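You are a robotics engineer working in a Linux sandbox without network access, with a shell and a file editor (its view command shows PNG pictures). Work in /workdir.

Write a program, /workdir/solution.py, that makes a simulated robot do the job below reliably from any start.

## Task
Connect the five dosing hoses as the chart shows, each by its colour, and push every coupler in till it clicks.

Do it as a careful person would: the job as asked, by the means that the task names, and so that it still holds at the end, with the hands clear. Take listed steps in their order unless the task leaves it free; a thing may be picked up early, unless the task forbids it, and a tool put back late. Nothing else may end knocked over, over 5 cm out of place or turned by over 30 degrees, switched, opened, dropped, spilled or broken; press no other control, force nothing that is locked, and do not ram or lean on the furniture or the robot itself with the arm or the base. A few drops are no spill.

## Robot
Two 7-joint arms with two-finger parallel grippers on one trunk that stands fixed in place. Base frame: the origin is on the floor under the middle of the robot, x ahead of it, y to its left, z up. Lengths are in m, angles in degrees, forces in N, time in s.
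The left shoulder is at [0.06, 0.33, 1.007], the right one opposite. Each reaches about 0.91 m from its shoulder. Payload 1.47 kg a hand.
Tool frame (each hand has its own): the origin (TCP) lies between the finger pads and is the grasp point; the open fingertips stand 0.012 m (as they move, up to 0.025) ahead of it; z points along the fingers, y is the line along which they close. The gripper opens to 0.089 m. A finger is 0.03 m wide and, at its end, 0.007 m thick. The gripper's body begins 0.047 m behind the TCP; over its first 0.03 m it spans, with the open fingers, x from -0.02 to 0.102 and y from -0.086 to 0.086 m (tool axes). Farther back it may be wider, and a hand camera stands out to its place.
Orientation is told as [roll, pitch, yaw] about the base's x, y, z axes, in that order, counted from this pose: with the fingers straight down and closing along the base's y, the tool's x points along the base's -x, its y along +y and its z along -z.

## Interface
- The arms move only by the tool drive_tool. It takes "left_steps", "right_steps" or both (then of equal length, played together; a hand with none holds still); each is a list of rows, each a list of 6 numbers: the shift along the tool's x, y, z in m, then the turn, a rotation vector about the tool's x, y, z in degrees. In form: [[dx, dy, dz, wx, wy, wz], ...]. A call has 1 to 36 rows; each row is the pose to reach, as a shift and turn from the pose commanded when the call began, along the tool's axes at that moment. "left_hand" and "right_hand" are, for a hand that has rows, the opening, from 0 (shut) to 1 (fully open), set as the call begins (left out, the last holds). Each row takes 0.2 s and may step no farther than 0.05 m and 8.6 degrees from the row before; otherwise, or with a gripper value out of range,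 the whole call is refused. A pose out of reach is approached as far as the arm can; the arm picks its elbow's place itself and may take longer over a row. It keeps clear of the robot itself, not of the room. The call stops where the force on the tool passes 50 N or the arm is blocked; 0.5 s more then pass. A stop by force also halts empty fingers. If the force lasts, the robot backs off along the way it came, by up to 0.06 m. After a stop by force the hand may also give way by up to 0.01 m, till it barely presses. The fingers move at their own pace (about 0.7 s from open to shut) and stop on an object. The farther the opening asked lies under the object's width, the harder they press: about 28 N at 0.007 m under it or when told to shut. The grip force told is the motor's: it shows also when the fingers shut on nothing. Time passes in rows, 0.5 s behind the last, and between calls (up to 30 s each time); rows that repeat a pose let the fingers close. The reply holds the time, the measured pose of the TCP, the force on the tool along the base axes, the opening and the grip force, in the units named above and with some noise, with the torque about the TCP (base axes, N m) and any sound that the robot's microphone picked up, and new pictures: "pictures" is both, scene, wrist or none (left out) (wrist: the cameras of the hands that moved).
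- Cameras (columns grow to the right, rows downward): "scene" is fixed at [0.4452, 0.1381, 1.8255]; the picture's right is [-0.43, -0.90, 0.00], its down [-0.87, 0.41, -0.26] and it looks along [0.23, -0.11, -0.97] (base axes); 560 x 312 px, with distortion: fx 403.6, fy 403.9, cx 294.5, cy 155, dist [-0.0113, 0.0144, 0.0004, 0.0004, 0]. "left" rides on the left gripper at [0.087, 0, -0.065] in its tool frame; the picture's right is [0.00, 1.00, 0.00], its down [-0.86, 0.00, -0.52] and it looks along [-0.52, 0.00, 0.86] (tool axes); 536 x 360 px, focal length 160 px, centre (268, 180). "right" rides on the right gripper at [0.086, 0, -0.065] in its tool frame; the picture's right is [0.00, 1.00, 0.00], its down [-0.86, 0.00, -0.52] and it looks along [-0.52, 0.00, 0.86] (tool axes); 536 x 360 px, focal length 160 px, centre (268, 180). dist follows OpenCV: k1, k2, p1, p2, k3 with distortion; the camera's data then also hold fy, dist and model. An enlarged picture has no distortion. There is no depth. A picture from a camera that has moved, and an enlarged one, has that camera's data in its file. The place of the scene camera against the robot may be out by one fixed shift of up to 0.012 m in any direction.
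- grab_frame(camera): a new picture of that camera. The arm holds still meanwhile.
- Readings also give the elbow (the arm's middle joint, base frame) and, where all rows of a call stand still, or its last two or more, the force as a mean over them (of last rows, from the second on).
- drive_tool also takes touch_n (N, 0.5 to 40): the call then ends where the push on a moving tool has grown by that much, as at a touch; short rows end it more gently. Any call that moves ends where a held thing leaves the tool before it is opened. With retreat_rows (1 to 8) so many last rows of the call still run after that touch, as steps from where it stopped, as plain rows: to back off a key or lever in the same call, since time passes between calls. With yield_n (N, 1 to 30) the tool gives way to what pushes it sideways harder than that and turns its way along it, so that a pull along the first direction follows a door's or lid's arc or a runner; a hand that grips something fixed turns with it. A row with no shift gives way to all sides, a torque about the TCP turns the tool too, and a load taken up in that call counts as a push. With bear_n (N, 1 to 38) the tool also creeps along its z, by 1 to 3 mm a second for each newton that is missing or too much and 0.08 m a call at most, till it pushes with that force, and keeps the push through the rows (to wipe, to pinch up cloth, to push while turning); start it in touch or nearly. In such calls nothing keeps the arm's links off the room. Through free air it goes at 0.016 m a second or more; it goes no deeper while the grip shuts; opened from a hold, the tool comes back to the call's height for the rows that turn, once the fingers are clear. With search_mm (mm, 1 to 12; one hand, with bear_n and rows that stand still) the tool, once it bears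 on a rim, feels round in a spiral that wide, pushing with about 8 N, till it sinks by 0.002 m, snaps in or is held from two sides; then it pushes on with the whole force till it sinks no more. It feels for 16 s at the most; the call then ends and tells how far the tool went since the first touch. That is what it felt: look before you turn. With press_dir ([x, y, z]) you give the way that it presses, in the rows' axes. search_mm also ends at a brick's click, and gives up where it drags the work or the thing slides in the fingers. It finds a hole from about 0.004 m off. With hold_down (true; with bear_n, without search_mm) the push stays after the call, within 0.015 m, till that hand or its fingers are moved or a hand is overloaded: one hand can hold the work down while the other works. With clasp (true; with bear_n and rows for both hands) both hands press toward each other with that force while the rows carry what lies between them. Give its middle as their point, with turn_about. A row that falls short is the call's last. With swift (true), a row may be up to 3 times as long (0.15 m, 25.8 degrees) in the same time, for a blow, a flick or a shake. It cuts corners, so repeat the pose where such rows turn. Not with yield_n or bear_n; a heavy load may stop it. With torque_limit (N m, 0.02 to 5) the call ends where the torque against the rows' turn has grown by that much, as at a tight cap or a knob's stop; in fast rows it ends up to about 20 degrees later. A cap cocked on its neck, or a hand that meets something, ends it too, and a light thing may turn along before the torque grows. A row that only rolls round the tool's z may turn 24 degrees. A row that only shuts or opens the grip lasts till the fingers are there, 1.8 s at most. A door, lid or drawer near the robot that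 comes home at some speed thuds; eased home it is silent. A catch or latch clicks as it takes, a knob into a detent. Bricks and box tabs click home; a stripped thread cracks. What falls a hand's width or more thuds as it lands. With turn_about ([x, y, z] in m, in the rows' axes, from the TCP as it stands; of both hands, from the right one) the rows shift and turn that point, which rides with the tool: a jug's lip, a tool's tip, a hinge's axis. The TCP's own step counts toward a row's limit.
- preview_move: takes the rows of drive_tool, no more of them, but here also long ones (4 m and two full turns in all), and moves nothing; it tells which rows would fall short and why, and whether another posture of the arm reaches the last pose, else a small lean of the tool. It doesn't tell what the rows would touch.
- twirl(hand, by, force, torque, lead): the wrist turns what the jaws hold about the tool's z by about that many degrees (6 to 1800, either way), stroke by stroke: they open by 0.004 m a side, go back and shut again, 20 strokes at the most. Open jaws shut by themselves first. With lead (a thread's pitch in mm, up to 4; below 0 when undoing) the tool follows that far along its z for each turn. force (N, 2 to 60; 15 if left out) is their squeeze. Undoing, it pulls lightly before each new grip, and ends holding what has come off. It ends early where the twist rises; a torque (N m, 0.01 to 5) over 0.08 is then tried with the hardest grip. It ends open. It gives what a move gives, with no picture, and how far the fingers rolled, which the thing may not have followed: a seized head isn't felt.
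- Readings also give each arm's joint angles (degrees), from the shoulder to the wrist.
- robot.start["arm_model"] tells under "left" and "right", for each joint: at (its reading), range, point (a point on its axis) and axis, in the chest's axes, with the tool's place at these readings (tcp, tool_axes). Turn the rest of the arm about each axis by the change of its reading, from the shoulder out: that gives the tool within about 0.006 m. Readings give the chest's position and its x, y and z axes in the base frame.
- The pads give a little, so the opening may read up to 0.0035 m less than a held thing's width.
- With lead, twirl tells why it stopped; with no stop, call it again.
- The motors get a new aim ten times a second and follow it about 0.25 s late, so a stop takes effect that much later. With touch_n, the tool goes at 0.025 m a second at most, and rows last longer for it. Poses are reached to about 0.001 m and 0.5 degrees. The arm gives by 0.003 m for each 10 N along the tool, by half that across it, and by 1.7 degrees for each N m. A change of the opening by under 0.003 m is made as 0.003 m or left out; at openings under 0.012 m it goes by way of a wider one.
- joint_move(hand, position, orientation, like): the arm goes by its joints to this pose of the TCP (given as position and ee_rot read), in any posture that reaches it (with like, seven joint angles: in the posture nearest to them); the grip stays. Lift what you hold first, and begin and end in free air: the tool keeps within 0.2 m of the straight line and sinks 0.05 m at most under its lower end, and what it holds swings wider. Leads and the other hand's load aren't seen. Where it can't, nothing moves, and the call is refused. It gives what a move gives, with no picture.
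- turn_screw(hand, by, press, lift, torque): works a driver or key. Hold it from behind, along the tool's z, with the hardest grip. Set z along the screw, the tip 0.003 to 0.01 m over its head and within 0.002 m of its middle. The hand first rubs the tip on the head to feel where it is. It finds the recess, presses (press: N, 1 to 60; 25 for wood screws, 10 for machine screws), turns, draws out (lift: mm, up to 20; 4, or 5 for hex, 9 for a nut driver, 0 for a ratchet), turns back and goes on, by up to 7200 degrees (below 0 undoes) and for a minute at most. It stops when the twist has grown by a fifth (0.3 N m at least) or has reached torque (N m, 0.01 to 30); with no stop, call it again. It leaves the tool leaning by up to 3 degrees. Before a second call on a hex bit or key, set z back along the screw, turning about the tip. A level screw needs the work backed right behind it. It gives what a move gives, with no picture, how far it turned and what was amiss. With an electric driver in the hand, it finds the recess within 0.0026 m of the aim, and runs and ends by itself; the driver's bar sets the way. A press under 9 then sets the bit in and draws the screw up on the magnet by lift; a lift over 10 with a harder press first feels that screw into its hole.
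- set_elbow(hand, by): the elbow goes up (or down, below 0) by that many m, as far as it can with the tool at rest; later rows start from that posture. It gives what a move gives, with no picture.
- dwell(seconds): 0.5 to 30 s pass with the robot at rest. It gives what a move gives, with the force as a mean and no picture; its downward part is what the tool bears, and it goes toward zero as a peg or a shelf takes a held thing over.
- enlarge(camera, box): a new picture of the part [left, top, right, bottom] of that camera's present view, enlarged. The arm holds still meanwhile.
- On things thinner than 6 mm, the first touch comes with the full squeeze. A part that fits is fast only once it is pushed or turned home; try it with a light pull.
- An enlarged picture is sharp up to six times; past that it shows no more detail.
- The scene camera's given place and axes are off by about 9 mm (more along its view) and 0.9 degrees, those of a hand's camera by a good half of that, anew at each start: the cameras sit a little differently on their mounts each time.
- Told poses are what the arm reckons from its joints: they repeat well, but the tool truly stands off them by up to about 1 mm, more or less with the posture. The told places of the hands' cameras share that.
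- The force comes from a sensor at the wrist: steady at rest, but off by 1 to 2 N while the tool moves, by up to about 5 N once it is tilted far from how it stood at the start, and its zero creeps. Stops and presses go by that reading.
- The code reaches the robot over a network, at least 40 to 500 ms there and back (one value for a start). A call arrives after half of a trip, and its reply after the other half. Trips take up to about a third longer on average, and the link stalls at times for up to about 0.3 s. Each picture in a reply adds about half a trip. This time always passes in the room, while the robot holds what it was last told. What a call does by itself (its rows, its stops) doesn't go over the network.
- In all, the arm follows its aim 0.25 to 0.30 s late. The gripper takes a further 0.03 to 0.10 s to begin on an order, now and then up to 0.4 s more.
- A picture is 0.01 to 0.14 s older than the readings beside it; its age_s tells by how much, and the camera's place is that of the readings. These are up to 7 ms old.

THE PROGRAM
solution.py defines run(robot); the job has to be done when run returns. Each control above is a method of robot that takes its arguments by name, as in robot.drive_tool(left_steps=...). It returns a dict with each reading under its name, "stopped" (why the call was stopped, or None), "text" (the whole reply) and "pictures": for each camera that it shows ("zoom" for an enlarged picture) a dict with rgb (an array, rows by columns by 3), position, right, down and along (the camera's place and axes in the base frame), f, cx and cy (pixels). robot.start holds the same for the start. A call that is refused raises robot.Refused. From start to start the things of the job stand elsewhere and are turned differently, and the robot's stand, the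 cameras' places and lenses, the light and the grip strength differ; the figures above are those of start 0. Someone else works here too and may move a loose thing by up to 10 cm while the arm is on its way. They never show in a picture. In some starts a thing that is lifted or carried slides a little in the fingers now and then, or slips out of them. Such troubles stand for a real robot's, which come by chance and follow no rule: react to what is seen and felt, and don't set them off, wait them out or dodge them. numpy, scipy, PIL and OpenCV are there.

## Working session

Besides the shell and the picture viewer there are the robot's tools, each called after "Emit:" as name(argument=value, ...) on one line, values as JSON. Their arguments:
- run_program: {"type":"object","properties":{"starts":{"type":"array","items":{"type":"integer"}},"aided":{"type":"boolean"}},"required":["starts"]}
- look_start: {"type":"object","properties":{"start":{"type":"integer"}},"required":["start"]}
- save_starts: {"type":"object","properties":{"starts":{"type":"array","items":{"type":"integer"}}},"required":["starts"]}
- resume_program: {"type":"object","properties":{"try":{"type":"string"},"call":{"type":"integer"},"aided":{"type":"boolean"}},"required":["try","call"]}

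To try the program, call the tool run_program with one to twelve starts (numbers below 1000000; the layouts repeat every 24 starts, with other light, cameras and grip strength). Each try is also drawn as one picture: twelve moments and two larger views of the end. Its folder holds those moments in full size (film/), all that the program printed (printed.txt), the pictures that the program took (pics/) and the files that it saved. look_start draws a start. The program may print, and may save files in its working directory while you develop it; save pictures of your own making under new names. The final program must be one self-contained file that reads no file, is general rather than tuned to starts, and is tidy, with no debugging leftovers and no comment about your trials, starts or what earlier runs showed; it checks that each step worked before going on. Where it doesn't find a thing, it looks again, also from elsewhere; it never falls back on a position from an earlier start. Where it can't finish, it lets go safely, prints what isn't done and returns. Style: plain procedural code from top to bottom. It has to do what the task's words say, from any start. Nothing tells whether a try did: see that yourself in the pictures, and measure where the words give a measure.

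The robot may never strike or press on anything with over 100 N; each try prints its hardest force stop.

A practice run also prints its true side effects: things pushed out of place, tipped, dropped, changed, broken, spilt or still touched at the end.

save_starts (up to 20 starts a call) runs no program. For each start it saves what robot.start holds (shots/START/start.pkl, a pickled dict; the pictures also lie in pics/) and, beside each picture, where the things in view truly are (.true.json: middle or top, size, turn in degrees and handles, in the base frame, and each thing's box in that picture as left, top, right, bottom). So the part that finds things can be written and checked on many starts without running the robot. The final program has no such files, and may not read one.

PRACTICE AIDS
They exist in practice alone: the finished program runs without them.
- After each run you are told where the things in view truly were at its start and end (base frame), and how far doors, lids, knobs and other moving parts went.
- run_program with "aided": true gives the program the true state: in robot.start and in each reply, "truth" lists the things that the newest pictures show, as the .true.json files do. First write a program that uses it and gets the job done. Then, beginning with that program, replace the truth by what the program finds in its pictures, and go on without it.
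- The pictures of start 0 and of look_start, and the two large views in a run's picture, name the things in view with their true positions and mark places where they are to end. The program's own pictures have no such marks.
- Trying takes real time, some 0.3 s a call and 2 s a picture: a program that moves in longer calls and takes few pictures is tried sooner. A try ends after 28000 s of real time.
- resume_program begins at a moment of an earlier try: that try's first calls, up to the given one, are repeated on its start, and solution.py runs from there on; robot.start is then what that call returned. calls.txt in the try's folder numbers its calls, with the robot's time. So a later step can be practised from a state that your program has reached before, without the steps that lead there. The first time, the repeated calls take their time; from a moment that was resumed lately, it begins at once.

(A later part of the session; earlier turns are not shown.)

Emit:
run_program(starts=[1000,1001,1002,1003,1004,1005,1006,1007,1008,1009,1010,1011])

```text
start 1000: the program ran to its end; ended at 573 s after 398 calls; force stops 0; side effects: none; picture: runs/040_start1000/film.png
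truly, at the start (base frame, m): blue dosing hose middle [0.6, 0.037, 0.744]; blue coupler middle [0.599, 0.301, 0.748], turned -30.0 degrees; blue coupler middle [0.599, -0.225, 0.748], turned -27.0 degrees; green dosing hose middle [0.668, -0.243, 0.744]; green coupler middle [0.651, -0.096, 0.748], turned -21.0 degrees; green coupler middle [0.684, -0.39, 0.748], turned -6.0 degrees; red dosing hose middle [0.579, -0.224, 0.744]; red coupler middle [0.581, -0.011, 0.748], turned 3.0 degrees; red coupler middle [0.578, -0.437, 0.748], turned -1.0 degrees; yellow dosing hose middle [0.623, 0.233, 0.744]; yellow coupler middle [0.617, 0.466, 0.748], turned 15.0 degrees; yellow coupler middle [0.629, 0.0, 0.748], turned 31.0 degrees; purple dosing hose middle [0.569, 0.286, 0.744]; purple coupler middle [0.577, 0.459, 0.748], turned -19.0 degrees; purple coupler middle [0.563, 0.113, 0.748], turned -18.0 degrees; rinse aid jerrycan middle [0.767, 0.275, 0.823], turned -90.0 degrees
truly, at the end (base frame, m): blue dosing hose middle [0.733, 0.102, 0.978]; blue coupler middle [0.725, 0.275, 0.909], turned -6.0 degrees; blue coupler middle [0.727, -0.034, 0.823], turned 169.0 degrees; green dosing hose middle [0.735, -0.366, 0.891]; green coupler middle [0.73, -0.328, 0.798], turned 26.0 degrees; green coupler middle [0.73, -0.416, 0.823], turned -172.0 degrees; red dosing hose middle [0.733, -0.091, 0.899]; red coupler middle [0.726, 0.053, 0.823], turned -15.0 degrees; red coupler middle [0.73, -0.222, 0.798], turned 120.0 degrees; yellow dosing hose middle [0.73, 0.249, 0.964]; yellow coupler middle [0.72, 0.404, 0.909], turned -16.0 degrees; yellow coupler middle [0.726, 0.126, 0.823], turned 168.0 degrees; purple dosing hose middle [0.732, -0.197, 0.896]; purple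 coupler middle [0.726, -0.106, 0.823], turned 45.0 degrees; purple coupler middle [0.73, -0.275, 0.798], turned -178.0 degrees; cutlery polisher stop button middle [0.564, 0.62, 0.77], slid to -0.0 (shut 0.0, open 0.004)
truly, parts that move: cutlery polisher stop button slides from 0 (shut) to 4 (open) mm: -0 at the start, -0 to -0 on the way, -0 at the end
All five hoses are connected.

start 1001: the program ran to its end; ended at 705 s after 437 calls; force stops 0; side effects: none; picture: runs/040_start1001/film.png
truly, at the start (base frame, m): blue dosing hose middle [0.62, 0.054, 0.744]; blue coupler middle [0.649, 0.314, 0.753], turned 3.0 degrees; blue coupler middle [0.617, -0.208, 0.748], turned 178.0 degrees; green dosing hose middle [0.645, -0.221, 0.744]; green coupler middle [0.643, -0.073, 0.748], turned -25.0 degrees; green coupler middle [0.646, -0.369, 0.748], turned -12.0 degrees; red dosing hose middle [0.56, -0.166, 0.744]; red coupler middle [0.562, 0.047, 0.748], turned 3.0 degrees; red coupler middle [0.559, -0.379, 0.748], turned -1.0 degrees; yellow dosing hose middle [0.657, 0.276, 0.744]; yellow coupler middle [0.66, 0.509, 0.748], turned 13.0 degrees; yellow coupler middle [0.659, 0.043, 0.748], turned 59.0 degrees; purple dosing hose middle [0.587, 0.324, 0.744]; purple coupler middle [0.612, 0.495, 0.748], turned -1.0 degrees; purple coupler middle [0.578, 0.152, 0.748], turned 31.0 degrees; rinse aid jerrycan middle [0.744, 0.316, 0.823], turned -94.0 degrees
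truly, at the end (base frame, m): blue dosing hose middle [0.728, 0.164, 0.978]; blue coupler middle [0.703, 0.319, 0.909], turned 113.0 degrees; blue coupler middle [0.726, 0.016, 0.823], turned 161.0 degrees; green dosing hose middle [0.734, -0.315, 0.891]; green coupler middle [0.73, -0.278, 0.798], turned 36.0 degrees; green coupler middle [0.73, -0.365, 0.823], turned -179.0 degrees; red dosing hose middle [0.726, -0.041, 0.899]; red coupler middle [0.726, 0.104, 0.823], turned -18.0 degrees; red coupler middle [0.73, -0.172, 0.798], turned 110.0 degrees; yellow dosing hose middle [0.762, 0.299, 0.964]; yellow coupler middle [0.774, 0.443, 0.909], turned 100.0 degrees; yellow coupler middle [0.726, 0.176, 0.823], turned -159.0 degrees; purple dosing hose middle [0.736, -0.145, 0.896]; purple coupler middle [0.727, -0.056, 0.823], turned 49.0 degrees; purple coupler middle [0.73, -0.225, 0.799], turned -158.0 degrees
truly, parts that move: cutlery polisher stop button slides from 0 (shut) to 4 (open) mm: -0 at the start, -0 to -0 on the way, -0 at the end; cutlery polisher lid turns from 0 (shut) to 97 (open) degrees: -0 at the start, -0 to -0 on the way, -0 at the end; cutlery polisher start button slides from 0 (shut) to 4 (open) mm: -0 at the start, -0 to -0 on the way, -0 at the end
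All five hoses are connected.

start 1002: the program ran to its end; ended at 722 s after 459 calls; force stops 0; side effects: none; picture: runs/040_start1002/film.png
truly, at the start (base frame, m): blue dosing hose middle [0.617, 0.032, 0.744]; blue coupler middle [0.619, 0.295, 0.748], turned -30.0 degrees; blue coupler middle [0.613, -0.231, 0.748], turned -28.0 degrees; green dosing hose middle [0.653, -0.211, 0.744]; green coupler middle [0.644, -0.063, 0.748], turned -24.0 degrees; green coupler middle [0.66, -0.359, 0.748], turned -9.0 degrees; red dosing hose middle [0.568, -0.181, 0.744]; red coupler middle [0.578, 0.032, 0.748], turned 1.0 degrees; red coupler middle [0.559, -0.394, 0.748], turned -3.0 degrees; yellow dosing hose middle [0.651, 0.24, 0.744]; yellow coupler middle [0.644, 0.473, 0.748], turned 15.0 degrees; yellow coupler middle [0.658, 0.007, 0.748], turned 31.0 degrees; purple dosing hose middle [0.567, 0.299, 0.744]; purple coupler middle [0.569, 0.472, 0.748], turned -17.0 degrees; purple coupler middle [0.567, 0.126, 0.748], turned -16.0 degrees
truly, at the end (base frame, m): blue dosing hose middle [0.72, 0.127, 0.984]; blue coupler middle [0.702, 0.287, 0.909], turned -25.0 degrees; blue coupler middle [0.727, 0.016, 0.823], turned 130.0 degrees; green dosing hose middle [0.736, -0.316, 0.891]; green coupler middle [0.731, -0.278, 0.798], turned -25.0 degrees; green coupler middle [0.73, -0.366, 0.824], turned -152.0 degrees; red dosing hose middle [0.728, -0.042, 0.9]; red coupler middle [0.726, 0.103, 0.824], turned -45.0 degrees; red coupler middle [0.73, -0.172, 0.798], turned 150.0 degrees; yellow dosing hose middle [0.733, 0.293, 0.967]; yellow coupler middle [0.725, 0.443, 0.909], turned -8.0 degrees; yellow coupler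 middle [0.727, 0.176, 0.823], turned 171.0 degrees; purple dosing hose middle [0.736, -0.146, 0.896]; purple coupler middle [0.727, -0.056, 0.823], turned 20.0 degrees; purple coupler middle [0.73, -0.225, 0.798], turned -153.0 degrees; cutlery polisher stop button middle [0.564, 0.67, 0.77], slid to -0.0 (shut 0.0, open 0.004)
truly, parts that move: cutlery polisher stop button slides from 0 (shut) to 4 (open) mm: -0 at the start, -0 to -0 on the way, -0 at the end
All five hoses are connected.

start 1003: the program ran to its end; ended at 658 s after 408 calls; force stops 0; side effects: none; picture: runs/040_start1003/film.png
truly, at the start (base frame, m): blue dosing hose middle [0.613, -0.006, 0.744]; blue coupler middle [0.602, 0.257, 0.748], turned -27.0 degrees; blue coupler middle [0.623, -0.268, 0.748], turned -25.0 degrees; green dosing hose middle [0.659, -0.297, 0.744]; green coupler middle [0.641, -0.151, 0.748], turned -20.0 degrees; green coupler middle [0.676, -0.444, 0.748], turned -5.0 degrees; red dosing hose middle [0.6, -0.221, 0.744]; red coupler middle [0.584, -0.008, 0.748], turned 8.0 degrees; red coupler middle [0.616, -0.433, 0.748], turned 4.0 degrees; yellow dosing hose middle [0.645, 0.216, 0.744]; yellow coupler middle [0.639, 0.449, 0.748], turned 15.0 degrees; yellow coupler middle [0.652, -0.017, 0.748], turned 31.0 degrees; purple dosing hose middle [0.562, 0.281, 0.744]; purple coupler middle [0.556, 0.454, 0.748], turned -15.0 degrees; purple coupler middle [0.567, 0.108, 0.748], turned -14.0 degrees; rinse aid jerrycan middle [0.75, 0.258, 0.823], turned -89.0 degrees
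truly, at the end (base frame, m): blue dosing hose middle [0.728, 0.091, 0.981]; blue coupler middle [0.708, 0.256, 0.909], turned -5.0 degrees; blue coupler middle [0.726, -0.034, 0.823], turned 159.0 degrees; green dosing hose middle [0.734, -0.365, 0.891]; green coupler middle [0.73, -0.328, 0.799], turned 27.0 degrees; green coupler middle [0.73, -0.416, 0.823], turned -156.0 degrees; red dosing hose middle [0.732, -0.091, 0.899]; red coupler middle [0.726, 0.054, 0.823], turned -14.0 degrees; red coupler middle [0.73, -0.222, 0.798], turned 123.0 degrees; yellow dosing hose middle [0.748, 0.245, 0.965]; yellow coupler middle [0.764, 0.396, 0.909], turned 5.0 degrees; yellow coupler middle [0.726, 0.126, 0.823], turned 151.0 degrees; purple dosing hose middle [0.731, -0.196, 0.896]; purple coupler middle [0.726, -0.106, 0.823], turned 45.0 degrees; purple coupler middle [0.73, -0.275, 0.798], turned 177.0 degrees; cutlery polisher stop button middle [0.564, 0.62, 0.77], slid to -0.0 (shut 0.0, open 0.004)
truly, parts that move: cutlery polisher stop button slides from 0 (shut) to 4 (open) mm: -0 at the start, -0 to -0 on the way, -0 at the end
All five hoses are connected.

start 1004: the program ran to its end; ended at 707 s after 482 calls; force stops 0; side effects: none; picture: runs/040_start1004/film.png
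truly, at the start (base frame, m): blue dosing hose middle [0.669, -0.003, 0.744]; blue coupler middle [0.667, 0.26, 0.748], turned -29.0 degrees; blue coupler middle [0.671, -0.266, 0.748], turned -27.0 degrees; green dosing hose middle [0.662, -0.305, 0.744]; green coupler middle [0.647, -0.157, 0.748], turned -22.0 degrees; green coupler middle [0.676, -0.452, 0.748], turned -7.0 degrees; red dosing hose middle [0.584, -0.262, 0.744]; red coupler middle [0.579, -0.049, 0.748], turned 5.0 degrees; red coupler middle [0.589, -0.475, 0.748], turned 1.0 degrees; yellow dosing hose middle [0.64, 0.154, 0.744]; yellow coupler middle [0.645, 0.386, 0.748], turned 12.0 degrees; yellow coupler middle [0.635, -0.08, 0.748], turned 28.0 degrees; purple dosing hose middle [0.559, 0.236, 0.744]; purple coupler middle [0.556, 0.409, 0.748], turned -16.0 degrees; purple coupler middle [0.562, 0.063, 0.748], turned -15.0 degrees; rinse aid jerrycan middle [0.782, 0.224, 0.823], turned -91.0 degrees
truly, at the end (base frame, m): blue dosing hose middle [0.745, 0.052, 0.977]; blue coupler middle [0.74, 0.225, 0.909], turned 8.0 degrees; blue coupler middle [0.726, -0.084, 0.823], turned 127.0 degrees; green dosing hose middle [0.733, -0.415, 0.891]; green coupler middle [0.73, -0.378, 0.798], turned 24.0 degrees; green coupler middle [0.73, -0.465, 0.823], turned -161.0 degrees; red dosing hose middle [0.733, -0.142, 0.899]; red coupler middle [0.726, 0.003, 0.823], turned -24.0 degrees; red coupler middle [0.73, -0.272, 0.798], turned 131.0 degrees; yellow dosing hose middle [0.746, 0.196, 0.965]; yellow coupler middle [0.766, 0.348, 0.909], turned -2.0 degrees; yellow coupler middle [0.726, 0.076, 0.823], turned 135.0 degrees; purple dosing hose middle [0.732, -0.246, 0.896];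 purple coupler middle [0.726, -0.156, 0.823], turned 40.0 degrees; purple coupler middle [0.73, -0.325, 0.798], turned -180.0 degrees
truly, parts that move: cutlery polisher stop button slides from 0 (shut) to 4 (open) mm: -0 at the start, -0 to -0 on the way, -0 at the end
red hose: the coupler did not come up with the fingers
All five hoses are connected.

start 1005: the program ran to its end; ended at 770 s after 508 calls; force stops 0; side effects: none; picture: runs/040_start1005/film.png
truly, at the start (base frame, m): blue dosing hose middle [0.617, -0.082, 0.744]; blue coupler middle [0.614, 0.181, 0.748], turned -29.0 degrees; blue coupler middle [0.619, -0.345, 0.748], turned -26.0 degrees; green dosing hose middle [0.672, -0.358, 0.744]; green coupler middle [0.65, -0.212, 0.748], turned 28.0 degrees; green coupler middle [0.693, -0.505, 0.748], turned 16.0 degrees; red dosing hose middle [0.572, -0.312, 0.744]; red coupler middle [0.586, -0.1, 0.748], turned 0.0 degrees; red coupler middle [0.558, -0.525, 0.748], turned -4.0 degrees; yellow dosing hose middle [0.643, 0.118, 0.744]; yellow coupler middle [0.635, 0.35, 0.748], turned 15.0 degrees; yellow coupler middle [0.652, -0.115, 0.748], turned 31.0 degrees; purple dosing hose middle [0.586, 0.177, 0.744]; purple coupler middle [0.597, 0.35, 0.748], turned -20.0 degrees; purple coupler middle [0.575, 0.005, 0.748], turned -20.0 degrees
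truly, at the end (base frame, m): blue dosing hose middle [0.728, -0.008, 0.981]; blue coupler middle [0.719, 0.16, 0.909], turned -30.0 degrees; blue coupler middle [0.727, -0.134, 0.823], turned 158.0 degrees; green dosing hose middle [0.735, -0.465, 0.891]; green coupler middle [0.73, -0.428, 0.798], turned 29.0 degrees; green coupler middle [0.73, -0.515, 0.823], turned 171.0 degrees; red dosing hose middle [0.728, -0.19, 0.899]; red coupler middle [0.726, -0.046, 0.823], turned 15.0 degrees; red coupler middle [0.73, -0.322, 0.798], turned 85.0 degrees; yellow dosing hose middle [0.754, 0.145, 0.965]; yellow coupler middle [0.776, 0.296, 0.909], turned -1.0 degrees; yellow coupler middle [0.726, 0.026, 0.823], turned 147.0 degrees; purple dosing hose middle [0.734, -0.3, 0.895]; purple coupler middle [0.726, -0.206, 0.823], turned -11.0 degrees; purple coupler middle [0.73, -0.375, 0.798], turned 145.0 degrees; cutlery polisher lid middle [0.754, 0.658, 0.889], turned to -0.0 degrees (shut 0.0, open 97.0)
truly, parts that move: cutlery polisher stop button slides from 0 (shut) to 4 (open) mm: -0 at the start, -0 to -0 on the way, -0 at the end; cutlery polisher lid turns from 0 (shut) to 97 (open) degrees: -0 at the start, -0 to -0 on the way, -0 at the end
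blue hose: the left arm met something: stopped (left hand): the held thing left the tool; the commanded pose is now the measured one
purple hose: the purple coupler has slid in the fingers
purple hose: the fingers have no room at the purple coupler
All five hoses are connected.

start 1006: the program ran to its end; ended at 717 s after 464 calls; force stops 0; side effects: none; picture: runs/040_start1006/film.png
truly, at the start (base frame, m): blue dosing hose middle [0.606, 0.044, 0.744]; blue coupler middle [0.607, 0.307, 0.748], turned -30.0 degrees; blue coupler middle [0.605, -0.219, 0.748], turned -27.0 degrees; green dosing hose middle [0.669, -0.276, 0.744]; green coupler middle [0.652, -0.129, 0.748], turned -21.0 degrees; green coupler middle [0.684, -0.424, 0.748], turned -6.0 degrees; red dosing hose middle [0.579, -0.211, 0.744]; red coupler middle [0.576, 0.002, 0.748], turned 4.0 degrees; red coupler middle [0.582, -0.424, 0.748], turned 1.0 degrees; yellow dosing hose middle [0.662, 0.196, 0.744]; yellow coupler middle [0.672, 0.428, 0.748], turned 10.0 degrees; yellow coupler middle [0.652, -0.037, 0.748], turned 24.0 degrees; purple dosing hose middle [0.592, 0.257, 0.744]; purple coupler middle [0.605, 0.429, 0.748], turned -21.0 degrees; purple coupler middle [0.58, 0.084, 0.748], turned -20.0 degrees
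truly, at the end (base frame, m): blue dosing hose middle [0.747, 0.093, 0.982]; blue coupler middle [0.742, 0.251, 0.909], turned 41.0 degrees; blue coupler middle [0.726, -0.034, 0.823], turned -167.0 degrees; green dosing hose middle [0.735, -0.366, 0.891]; green coupler middle [0.73, -0.328, 0.798], turned 31.0 degrees; green coupler middle [0.73, -0.415, 0.823], turned 176.0 degrees; red dosing hose middle [0.732, -0.092, 0.899]; red coupler middle [0.726, 0.053, 0.823], turned -18.0 degrees; red coupler middle [0.73, -0.222, 0.798], turned 121.0 degrees; yellow dosing hose middle [0.756, 0.241, 0.966]; yellow coupler middle [0.772, 0.39, 0.909], turned -1.0 degrees; yellow coupler middle [0.727, 0.126, 0.823], turned 138.0 degrees; purple dosing hose middle [0.736, -0.196, 0.895]; purple coupler middle [0.727, -0.106, 0.823], turned 43.0 degrees; purple coupler middle [0.73, -0.275, 0.798], turned -168.0 degrees
truly, parts that move: cutlery polisher stop button slides from 0 (shut) to 4 (open) mm: -0 at the start, -0 to -0 on the way, -0 at the end
blue hose: the blue coupler is not between the fingers
purple hose: the right arm met something: stopped (right hand): the held thing left the tool; the commanded pose is now the measured one
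All five hoses are connected.

start 1007: the program ran to its end; ended at 659 s after 417 calls; force stops 0; side effects: none; picture: runs/040_start1007/film.png
truly, at the start (base frame, m): blue dosing hose middle [0.672, -0.019, 0.744]; blue coupler middle [0.662, 0.244, 0.748], turned -28.0 degrees; blue coupler middle [0.68, -0.282, 0.748], turned -25.0 degrees; green dosing hose middle [0.662, -0.298, 0.744]; green coupler middle [0.645, -0.151, 0.748], turned -21.0 degrees; green coupler middle [0.677, -0.445, 0.748], turned -6.0 degrees; red dosing hose middle [0.57, -0.252, 0.744]; red coupler middle [0.564, -0.039, 0.748], turned 5.0 degrees; red coupler middle [0.575, -0.465, 0.748], turned 1.0 degrees; yellow dosing hose middle [0.631, 0.18, 0.744]; yellow coupler middle [0.615, 0.413, 0.748], turned 17.0 degrees; yellow coupler middle [0.648, -0.052, 0.748], turned 33.0 degrees; purple dosing hose middle [0.564, 0.221, 0.744]; purple coupler middle [0.567, 0.394, 0.748], turned -18.0 degrees; purple coupler middle [0.56, 0.048, 0.748], turned -17.0 degrees; rinse aid jerrycan middle [0.807, 0.201, 0.823], turned -81.0 degrees
truly, at the end (base frame, m): blue dosing hose middle [0.754, 0.032, 0.983]; blue coupler middle [0.766, 0.194, 0.909], turned -21.0 degrees; blue coupler middle [0.726, -0.084, 0.823], turned 141.0 degrees; green dosing hose middle [0.735, -0.416, 0.891]; green coupler middle [0.73, -0.378, 0.798], turned 24.0 degrees; green coupler middle [0.73, -0.466, 0.823], turned 176.0 degrees; red dosing hose middle [0.733, -0.141, 0.899]; red coupler middle [0.726, 0.003, 0.823], turned -21.0 degrees; red coupler middle [0.73, -0.272, 0.798], turned 127.0 degrees; yellow dosing hose middle [0.726, 0.2, 0.965]; yellow coupler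 middle [0.714, 0.355, 0.909], turned -29.0 degrees; yellow coupler middle [0.727, 0.076, 0.823], turned -165.0 degrees; purple dosing hose middle [0.732, -0.247, 0.896]; purple coupler middle [0.726, -0.156, 0.823], turned 39.0 degrees; purple coupler middle [0.73, -0.325, 0.798], turned -180.0 degrees; cutlery polisher stop button middle [0.564, 0.57, 0.77], slid to -0.0 (shut 0.0, open 0.004)
truly, parts that move: cutlery polisher stop button slides from 0 (shut) to 4 (open) mm: -0 at the start, -0 to -0 on the way, -0 at the end
All five hoses are connected.

start 1008: the program ran to its end; ended at 552 s after 395 calls; force stops 0; side effects: none; picture: runs/040_start1008/film.png
truly, at the start (base frame, m): blue dosing hose middle [0.605, 0.061, 0.744]; blue coupler middle [0.601, 0.324, 0.748], turned -29.0 degrees; blue coupler middle [0.609, -0.202, 0.748], turned -26.0 degrees; green dosing hose middle [0.652, -0.264, 0.744]; green coupler middle [0.662, -0.116, 0.748], turned -31.0 degrees; green coupler middle [0.641, -0.411, 0.748], turned -16.0 degrees; red dosing hose middle [0.587, -0.198, 0.744]; red coupler middle [0.578, 0.015, 0.748], turned 6.0 degrees; red coupler middle [0.596, -0.411, 0.748], turned 2.0 degrees; yellow dosing hose middle [0.644, 0.201, 0.744]; yellow coupler middle [0.627, 0.433, 0.748], turned 17.0 degrees; yellow coupler middle [0.662, -0.031, 0.748], turned 34.0 degrees; purple dosing hose middle [0.571, 0.265, 0.744]; purple coupler middle [0.578, 0.438, 0.748], turned -19.0 degrees; purple coupler middle [0.565, 0.092, 0.748], turned -18.0 degrees; rinse aid jerrycan middle [0.769, 0.259, 0.823], turned -88.0 degrees
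truly, at the end (base frame, m): blue dosing hose middle [0.738, 0.092, 0.981]; blue coupler middle [0.727, 0.257, 0.909], turned -6.0 degrees; blue coupler middle [0.727, -0.034, 0.823], turned 168.0 degrees; green dosing hose middle [0.735, -0.365, 0.891]; green coupler middle [0.73, -0.328, 0.798], turned 32.0 degrees; green coupler middle [0.73, -0.415, 0.823], turned 176.0 degrees; red dosing hose middle [0.734, -0.091, 0.899]; red coupler middle [0.726, 0.054, 0.823], turned -15.0 degrees; red coupler middle [0.73, -0.222, 0.798], turned 122.0 degrees; yellow dosing hose middle [0.743, 0.248, 0.964]; yellow coupler middle [0.757, 0.403, 0.909], turned -19.0 degrees; yellow coupler middle [0.726, 0.126, 0.823], turned 148.0 degrees; purple dosing hose middle [0.733, -0.196, 0.896]; purple coupler middle [0.726, -0.106, 0.823], turned 44.0 degrees; purple coupler middle [0.73, -0.275, 0.798], turned -172.0 degrees; cutlery polisher stop button middle [0.564, 0.62, 0.77], slid to -0.0 (shut 0.0, open 0.004)
truly, parts that move: cutlery polisher stop button slides from 0 (shut) to 4 (open) mm: -0 at the start, -0 to -0 on the way, -0 at the end
All five hoses are connected.

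start 1009: the program ran to its end; ended at 705 s after 391 calls; force stops 0; side effects: none; picture: runs/040_start1009/film.png
truly, at the start (base frame, m): blue dosing hose middle [0.614, -0.013, 0.744]; blue coupler middle [0.615, 0.25, 0.748], turned -30.0 degrees; blue coupler middle [0.612, -0.276, 0.748], turned -27.0 degrees; green dosing hose middle [0.649, -0.271, 0.744]; green coupler middle [0.661, -0.124, 0.748], turned -32.0 degrees; green coupler middle [0.635, -0.419, 0.748], turned -17.0 degrees; red dosing hose middle [0.555, -0.197, 0.744]; red coupler middle [0.555, 0.016, 0.748], turned 3.0 degrees; red coupler middle [0.556, -0.41, 0.748], turned 0.0 degrees; yellow dosing hose middle [0.642, 0.183, 0.744]; yellow coupler middle [0.645, 0.416, 0.748], turned 12.0 degrees; yellow coupler middle [0.64, -0.05, 0.748], turned 29.0 degrees; purple dosing hose middle [0.578, 0.27, 0.744]; purple coupler middle [0.578, 0.443, 0.748], turned -23.0 degrees; purple coupler middle [0.578, 0.097, 0.748], turned -24.0 degrees; rinse aid jerrycan middle [0.743, 0.254, 0.823], turned -79.0 degrees
truly, at the end (base frame, m): blue dosing hose middle [0.722, 0.084, 0.984]; blue coupler middle [0.702, 0.246, 0.909], turned -27.0 degrees; blue coupler middle [0.726, -0.034, 0.823], turned 171.0 degrees; green dosing hose middle [0.735, -0.366, 0.891]; green coupler middle [0.73, -0.328, 0.798], turned 30.0 degrees; green coupler middle [0.73, -0.416, 0.823], turned 175.0 degrees; red dosing hose middle [0.73, -0.091, 0.899]; red coupler middle [0.726, 0.054, 0.823], turned -15.0 degrees; red coupler middle [0.73, -0.222, 0.798], turned 111.0 degrees; yellow dosing hose middle [0.735, 0.242, 0.968]; yellow coupler middle [0.732, 0.391, 0.909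], turned -16.0 degrees; yellow coupler middle [0.727, 0.126, 0.823], turned -167.0 degrees; purple dosing hose middle [0.735, -0.196, 0.895]; purple coupler middle [0.727, -0.106, 0.823], turned 47.0 degrees; purple coupler middle [0.73, -0.275, 0.798], turned 180.0 degrees
truly, parts that move: cutlery polisher stop button slides from 0 (shut) to 4 (open) mm: -0 at the start, -0 to -0 on the way, -0 at the end
All five hoses are connected.

start 1010: the program ran to its end; ended at 546 s after 404 calls; force stops 0; side effects: none; picture: runs/040_start1010/film.png
truly, at the start (base frame, m): blue dosing hose middle [0.602, -0.014, 0.744]; blue coupler middle [0.602, 0.249, 0.748], turned -30.0 degrees; blue coupler middle [0.601, -0.277, 0.748], turned -27.0 degrees; green dosing hose middle [0.641, -0.313, 0.744]; green coupler middle [0.646, -0.165, 0.748], turned -30.0 degrees; green coupler middle [0.634, -0.46, 0.748], turned -15.0 degrees; red dosing hose middle [0.57, -0.26, 0.744]; red coupler middle [0.572, -0.047, 0.748], turned 3.0 degrees; red coupler middle [0.567, -0.473, 0.748], turned -1.0 degrees; yellow dosing hose middle [0.626, 0.156, 0.744]; yellow coupler middle [0.621, 0.389, 0.748], turned 14.0 degrees; yellow coupler middle [0.632, -0.077, 0.748], turned 31.0 degrees; purple dosing hose middle [0.568, 0.204, 0.744]; purple coupler middle [0.577, 0.376, 0.748], turned -19.0 degrees; purple coupler middle [0.56, 0.031, 0.748], turned -19.0 degrees
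truly, at the end (base frame, m): blue dosing hose middle [0.736, 0.05, 0.976]; blue coupler middle [0.784, 0.211, 0.909], turned -6.0 degrees; blue coupler middle [0.726, -0.084, 0.823], turned 96.0 degrees; green dosing hose middle [0.733, -0.417, 0.891]; green coupler middle [0.73, -0.378, 0.798], turned 86.0 degrees; green coupler middle [0.73, -0.466, 0.823], turned 163.0 degrees; red dosing hose middle [0.729, -0.14, 0.899]; red coupler middle [0.726, 0.004, 0.823], turned -20.0 degrees; red coupler middle [0.73, -0.272, 0.798], turned 120.0 degrees; yellow dosing hose middle [0.74, 0.189, 0.966]; yellow coupler middle [0.725, 0.339, 0.909], turned -6.0 degrees; yellow coupler middle [0.726, 0.076, 0.823], turned 152.0 degrees; purple dosing hose middle [0.729, -0.247, 0.895]; purple coupler middle [0.726, -0.156, 0.823], turned 43.0 degrees; purple coupler middle [0.73, -0.325, 0.798], turned -180.0 degrees
truly, parts that move: cutlery polisher stop button slides from 0 (shut) to 4 (open) mm: -0 at the start, -0 to -0 on the way, -0 at the end
All five hoses are connected.

start 1011: the program ran to its end; ended at 710 s after 478 calls; force stops 0; side effects: none; picture: runs/040_start1011/film.png
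truly, at the start (base frame, m): blue dosing hose middle [0.646, 0.041, 0.744]; blue coupler middle [0.61, 0.301, 0.748], turned 11.0 degrees; blue coupler middle [0.68, -0.219, 0.748], turned 161.0 degrees; green dosing hose middle [0.664, -0.189, 0.744]; green coupler middle [0.653, -0.042, 0.748], turned 52.0 degrees; green coupler middle [0.675, -0.337, 0.748], turned 31.0 degrees; red dosing hose middle [0.572, -0.107, 0.744]; red coupler middle [0.584, 0.106, 0.748], turned 1.0 degrees; red coupler middle [0.562, -0.32, 0.748], turned -2.0 degrees; yellow dosing hose middle [0.635, 0.274, 0.744]; yellow coupler middle [0.615, 0.505, 0.748], turned 24.0 degrees; yellow coupler middle [0.671, 0.043, 0.748], turned 59.0 degrees; purple dosing hose middle [0.565, 0.362, 0.744]; purple coupler middle [0.563, 0.535, 0.748], turned -16.0 degrees; purple coupler middle [0.568, 0.189, 0.748], turned -15.0 degrees; rinse aid jerrycan middle [0.792, 0.363, 0.823], turned -90.0 degrees
truly, at the end (base frame, m): blue dosing hose middle [0.747, 0.194, 0.979]; blue coupler middle [0.75, 0.363, 0.909], turned -1.0 degrees; blue coupler middle [0.726, 0.066, 0.823], turned 96.0 degrees; green dosing hose middle [0.734, -0.266, 0.891]; green coupler middle [0.73, -0.228, 0.798], turned 10.0 degrees; green coupler middle [0.73, -0.316, 0.823], turned -150.0 degrees; red dosing hose middle [0.73, 0.01, 0.899]; red coupler middle [0.726, 0.154, 0.823], turned -13.0 degrees; red coupler middle [0.73, -0.122, 0.798], turned 105.0 degrees; yellow dosing hose middle [0.732, 0.345, 0.965]; yellow coupler middle [0.723, 0.498, 0.909], turned 10.0 degrees; yellow coupler middle [0.727, 0.226, 0.823], turned 145.0 degrees; purple dosing hose middle [0.73, -0.097, 0.896]; purple coupler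 middle [0.73, -0.175, 0.798], turned -152.0 degrees; cutlery polisher stop button middle [0.564, 0.72, 0.77], slid to -0.0 (shut 0.0, open 0.004); cutlery polisher start button middle [0.564, 0.8, 0.77], slid to -0.0 (shut 0.0, open 0.004)
truly, parts that move: cutlery polisher stop button slides from 0 (shut) to 4 (open) mm: -0 at the start, -0 to -0 on the way, -0 at the end; cutlery polisher start button slides from 0 (shut) to 4 (open) mm: -0 at the start, -0 to -0 on the way, -0 at the end
All five hoses are connected.
```

View /workdir/runs/040_start1011/film.png

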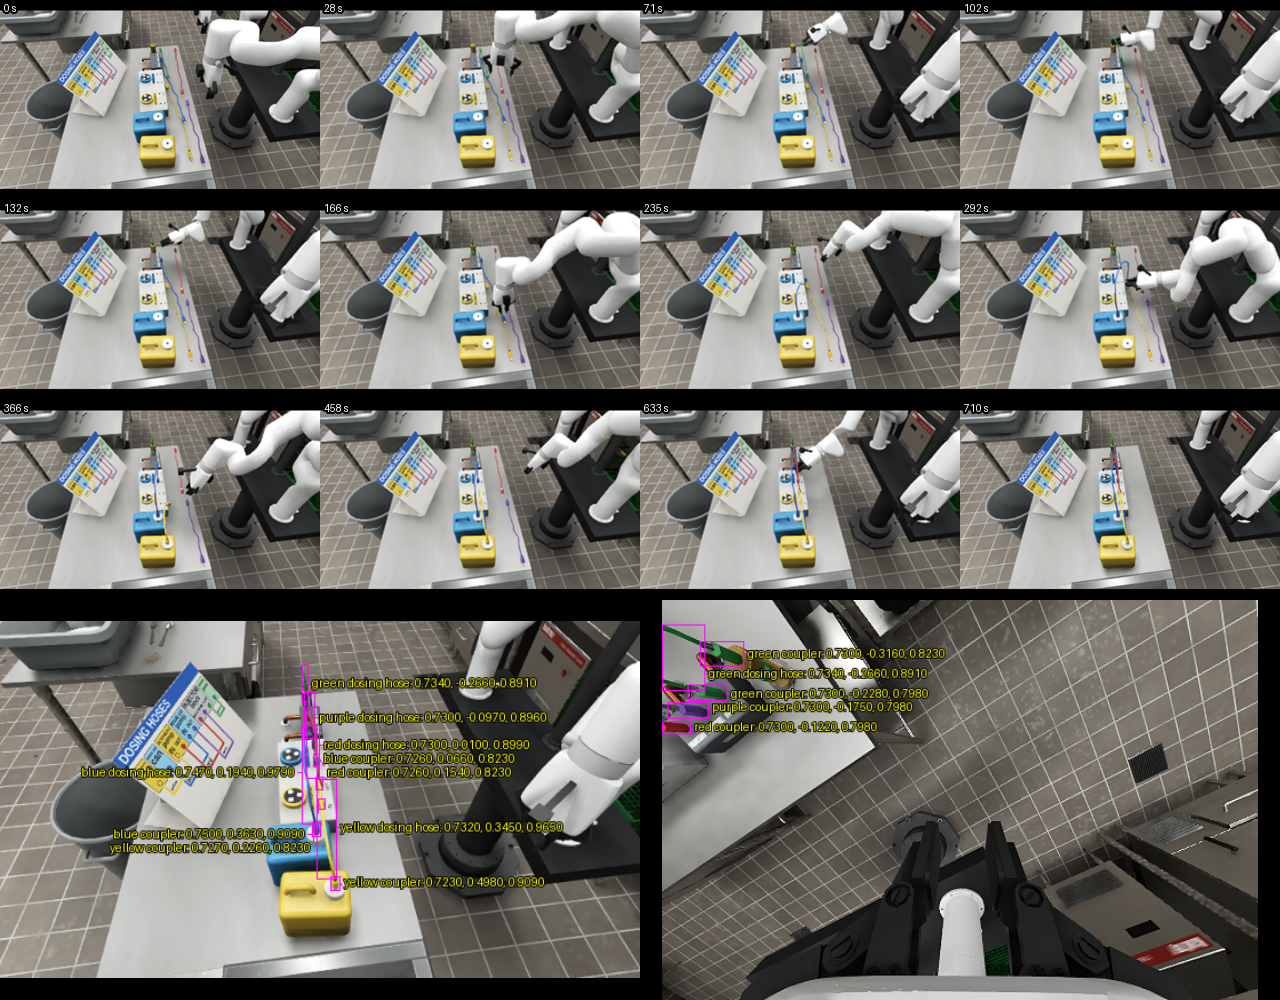

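```bash
cd /workdir; ls runs/040_start1011 runs/040_start1011/film; ls runs/040_start1011/pics | tail -5; head -5 runs/040_start1005/calls.txt; grep -c thud runs/040_start*/calls.txt
```

```text
runs/040_start1011:
calls.txt
film
film.png
pics
printed.txt
solution.py

runs/040_start1011/film:
00_0s.png
01_28s.png
02_71s.png
03_102s.png
04_132s.png
05_166s.png
06_235s.png
07_292s.png
08_366s.png
09_458s.png
10_633s.png
11_710s.png
522_zoom.png
524_left.json
524_left.png
525_zoom.json
525_zoom.png
1 3.6 s joint_move
2 5.7 s joint_move
3 5.8 s grab_frame
4 10.2 s joint_move
5 10.4 s grab_frame
runs/040_start1000/calls.txt:0
runs/040_start1001/calls.txt:0
runs/040_start1002/calls.txt:0
runs/040_start1003/calls.txt:0
runs/040_start1004/calls.txt:0
runs/040_start1005/calls.txt:0
runs/040_start1006/calls.txt:0
runs/040_start1007/calls.txt:0
runs/040_start1008/calls.txt:0
runs/040_start1009/calls.txt:0
runs/040_start1010/calls.txt:0
runs/040_start1011/calls.txt:0
```

```bash
cd /workdir && python3 - <<'E'
import glob,cv2,numpy as np
f=sorted(glob.glob('runs/040_start1011/pics/*_zoom.png'))[-20:]
ims=[cv2.resize(cv2.imread(x),(320,215)) for x in f]
for im,x in zip(ims,f): cv2.putText(im,x.split('/')[-1][:3],(3,16),0,0.6,(0,255,255))
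cv2.imwrite('dev/insp1011.png',np.vstack([np.hstack(ims[i:i+4]) for i in range(0,20,4)]))
E
```

```text
(no output)
```

View /workdir/dev/insp1011.png

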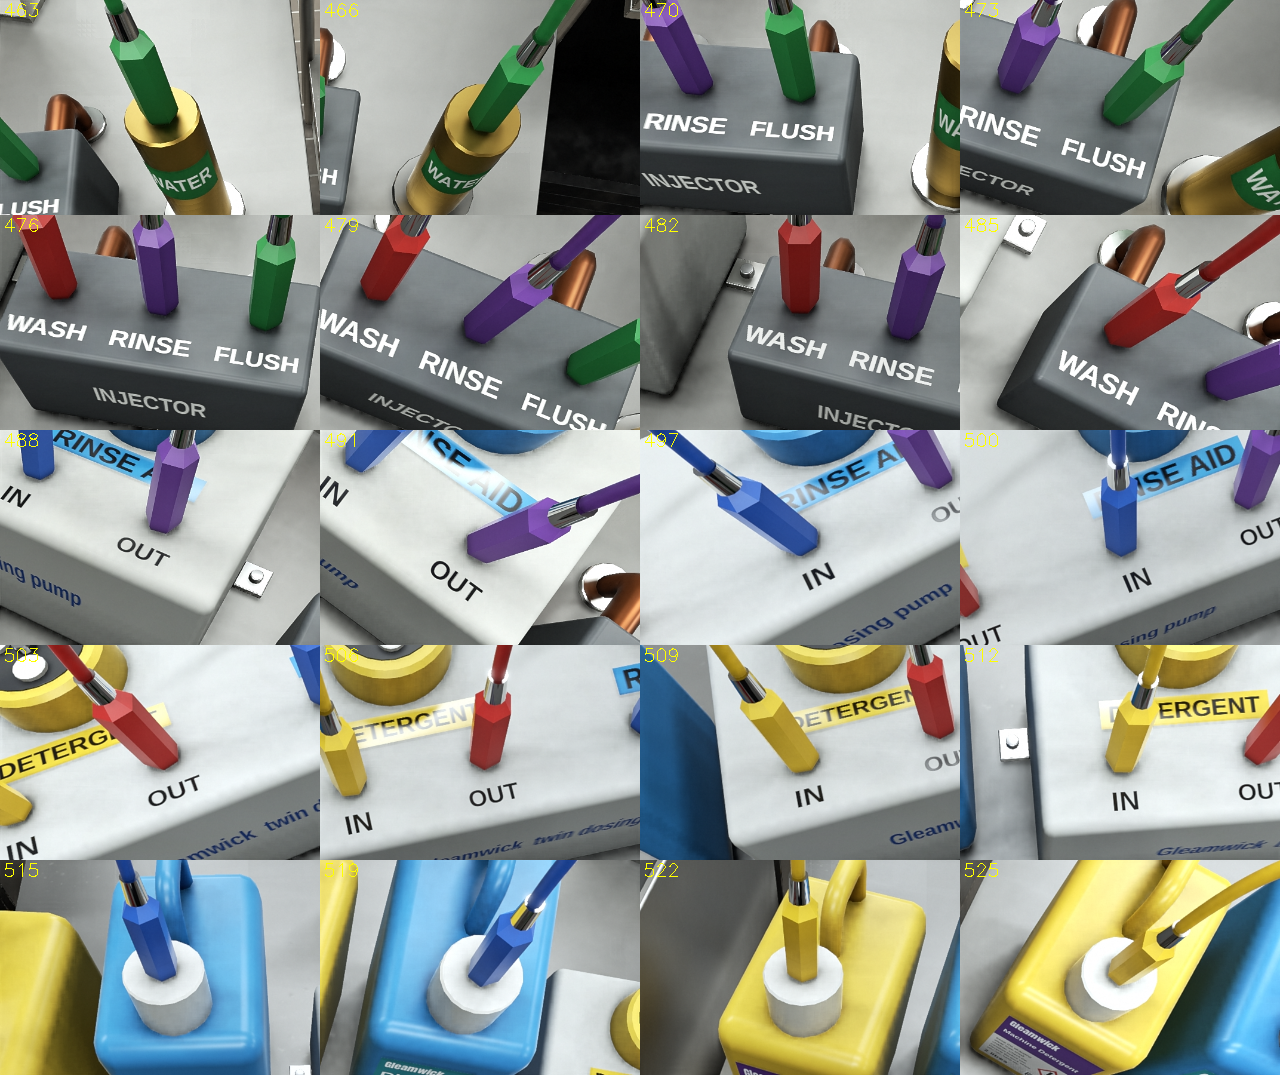

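```bash
cd /workdir && cp $(ls runs/040_start1011/pics/*_zoom.png | head -1) dev/chart1011.png && python3 -c "
import cv2;im=cv2.imread('dev/chart1011.png');cv2.imwrite('dev/chart1011.png',cv2.resize(im,None,fx=1.6,fy=1.6,interpolation=cv2.INTER_CUBIC))"; cmp solution.py runs/040_start1011/solution.py && echo same
```

```text
same
```

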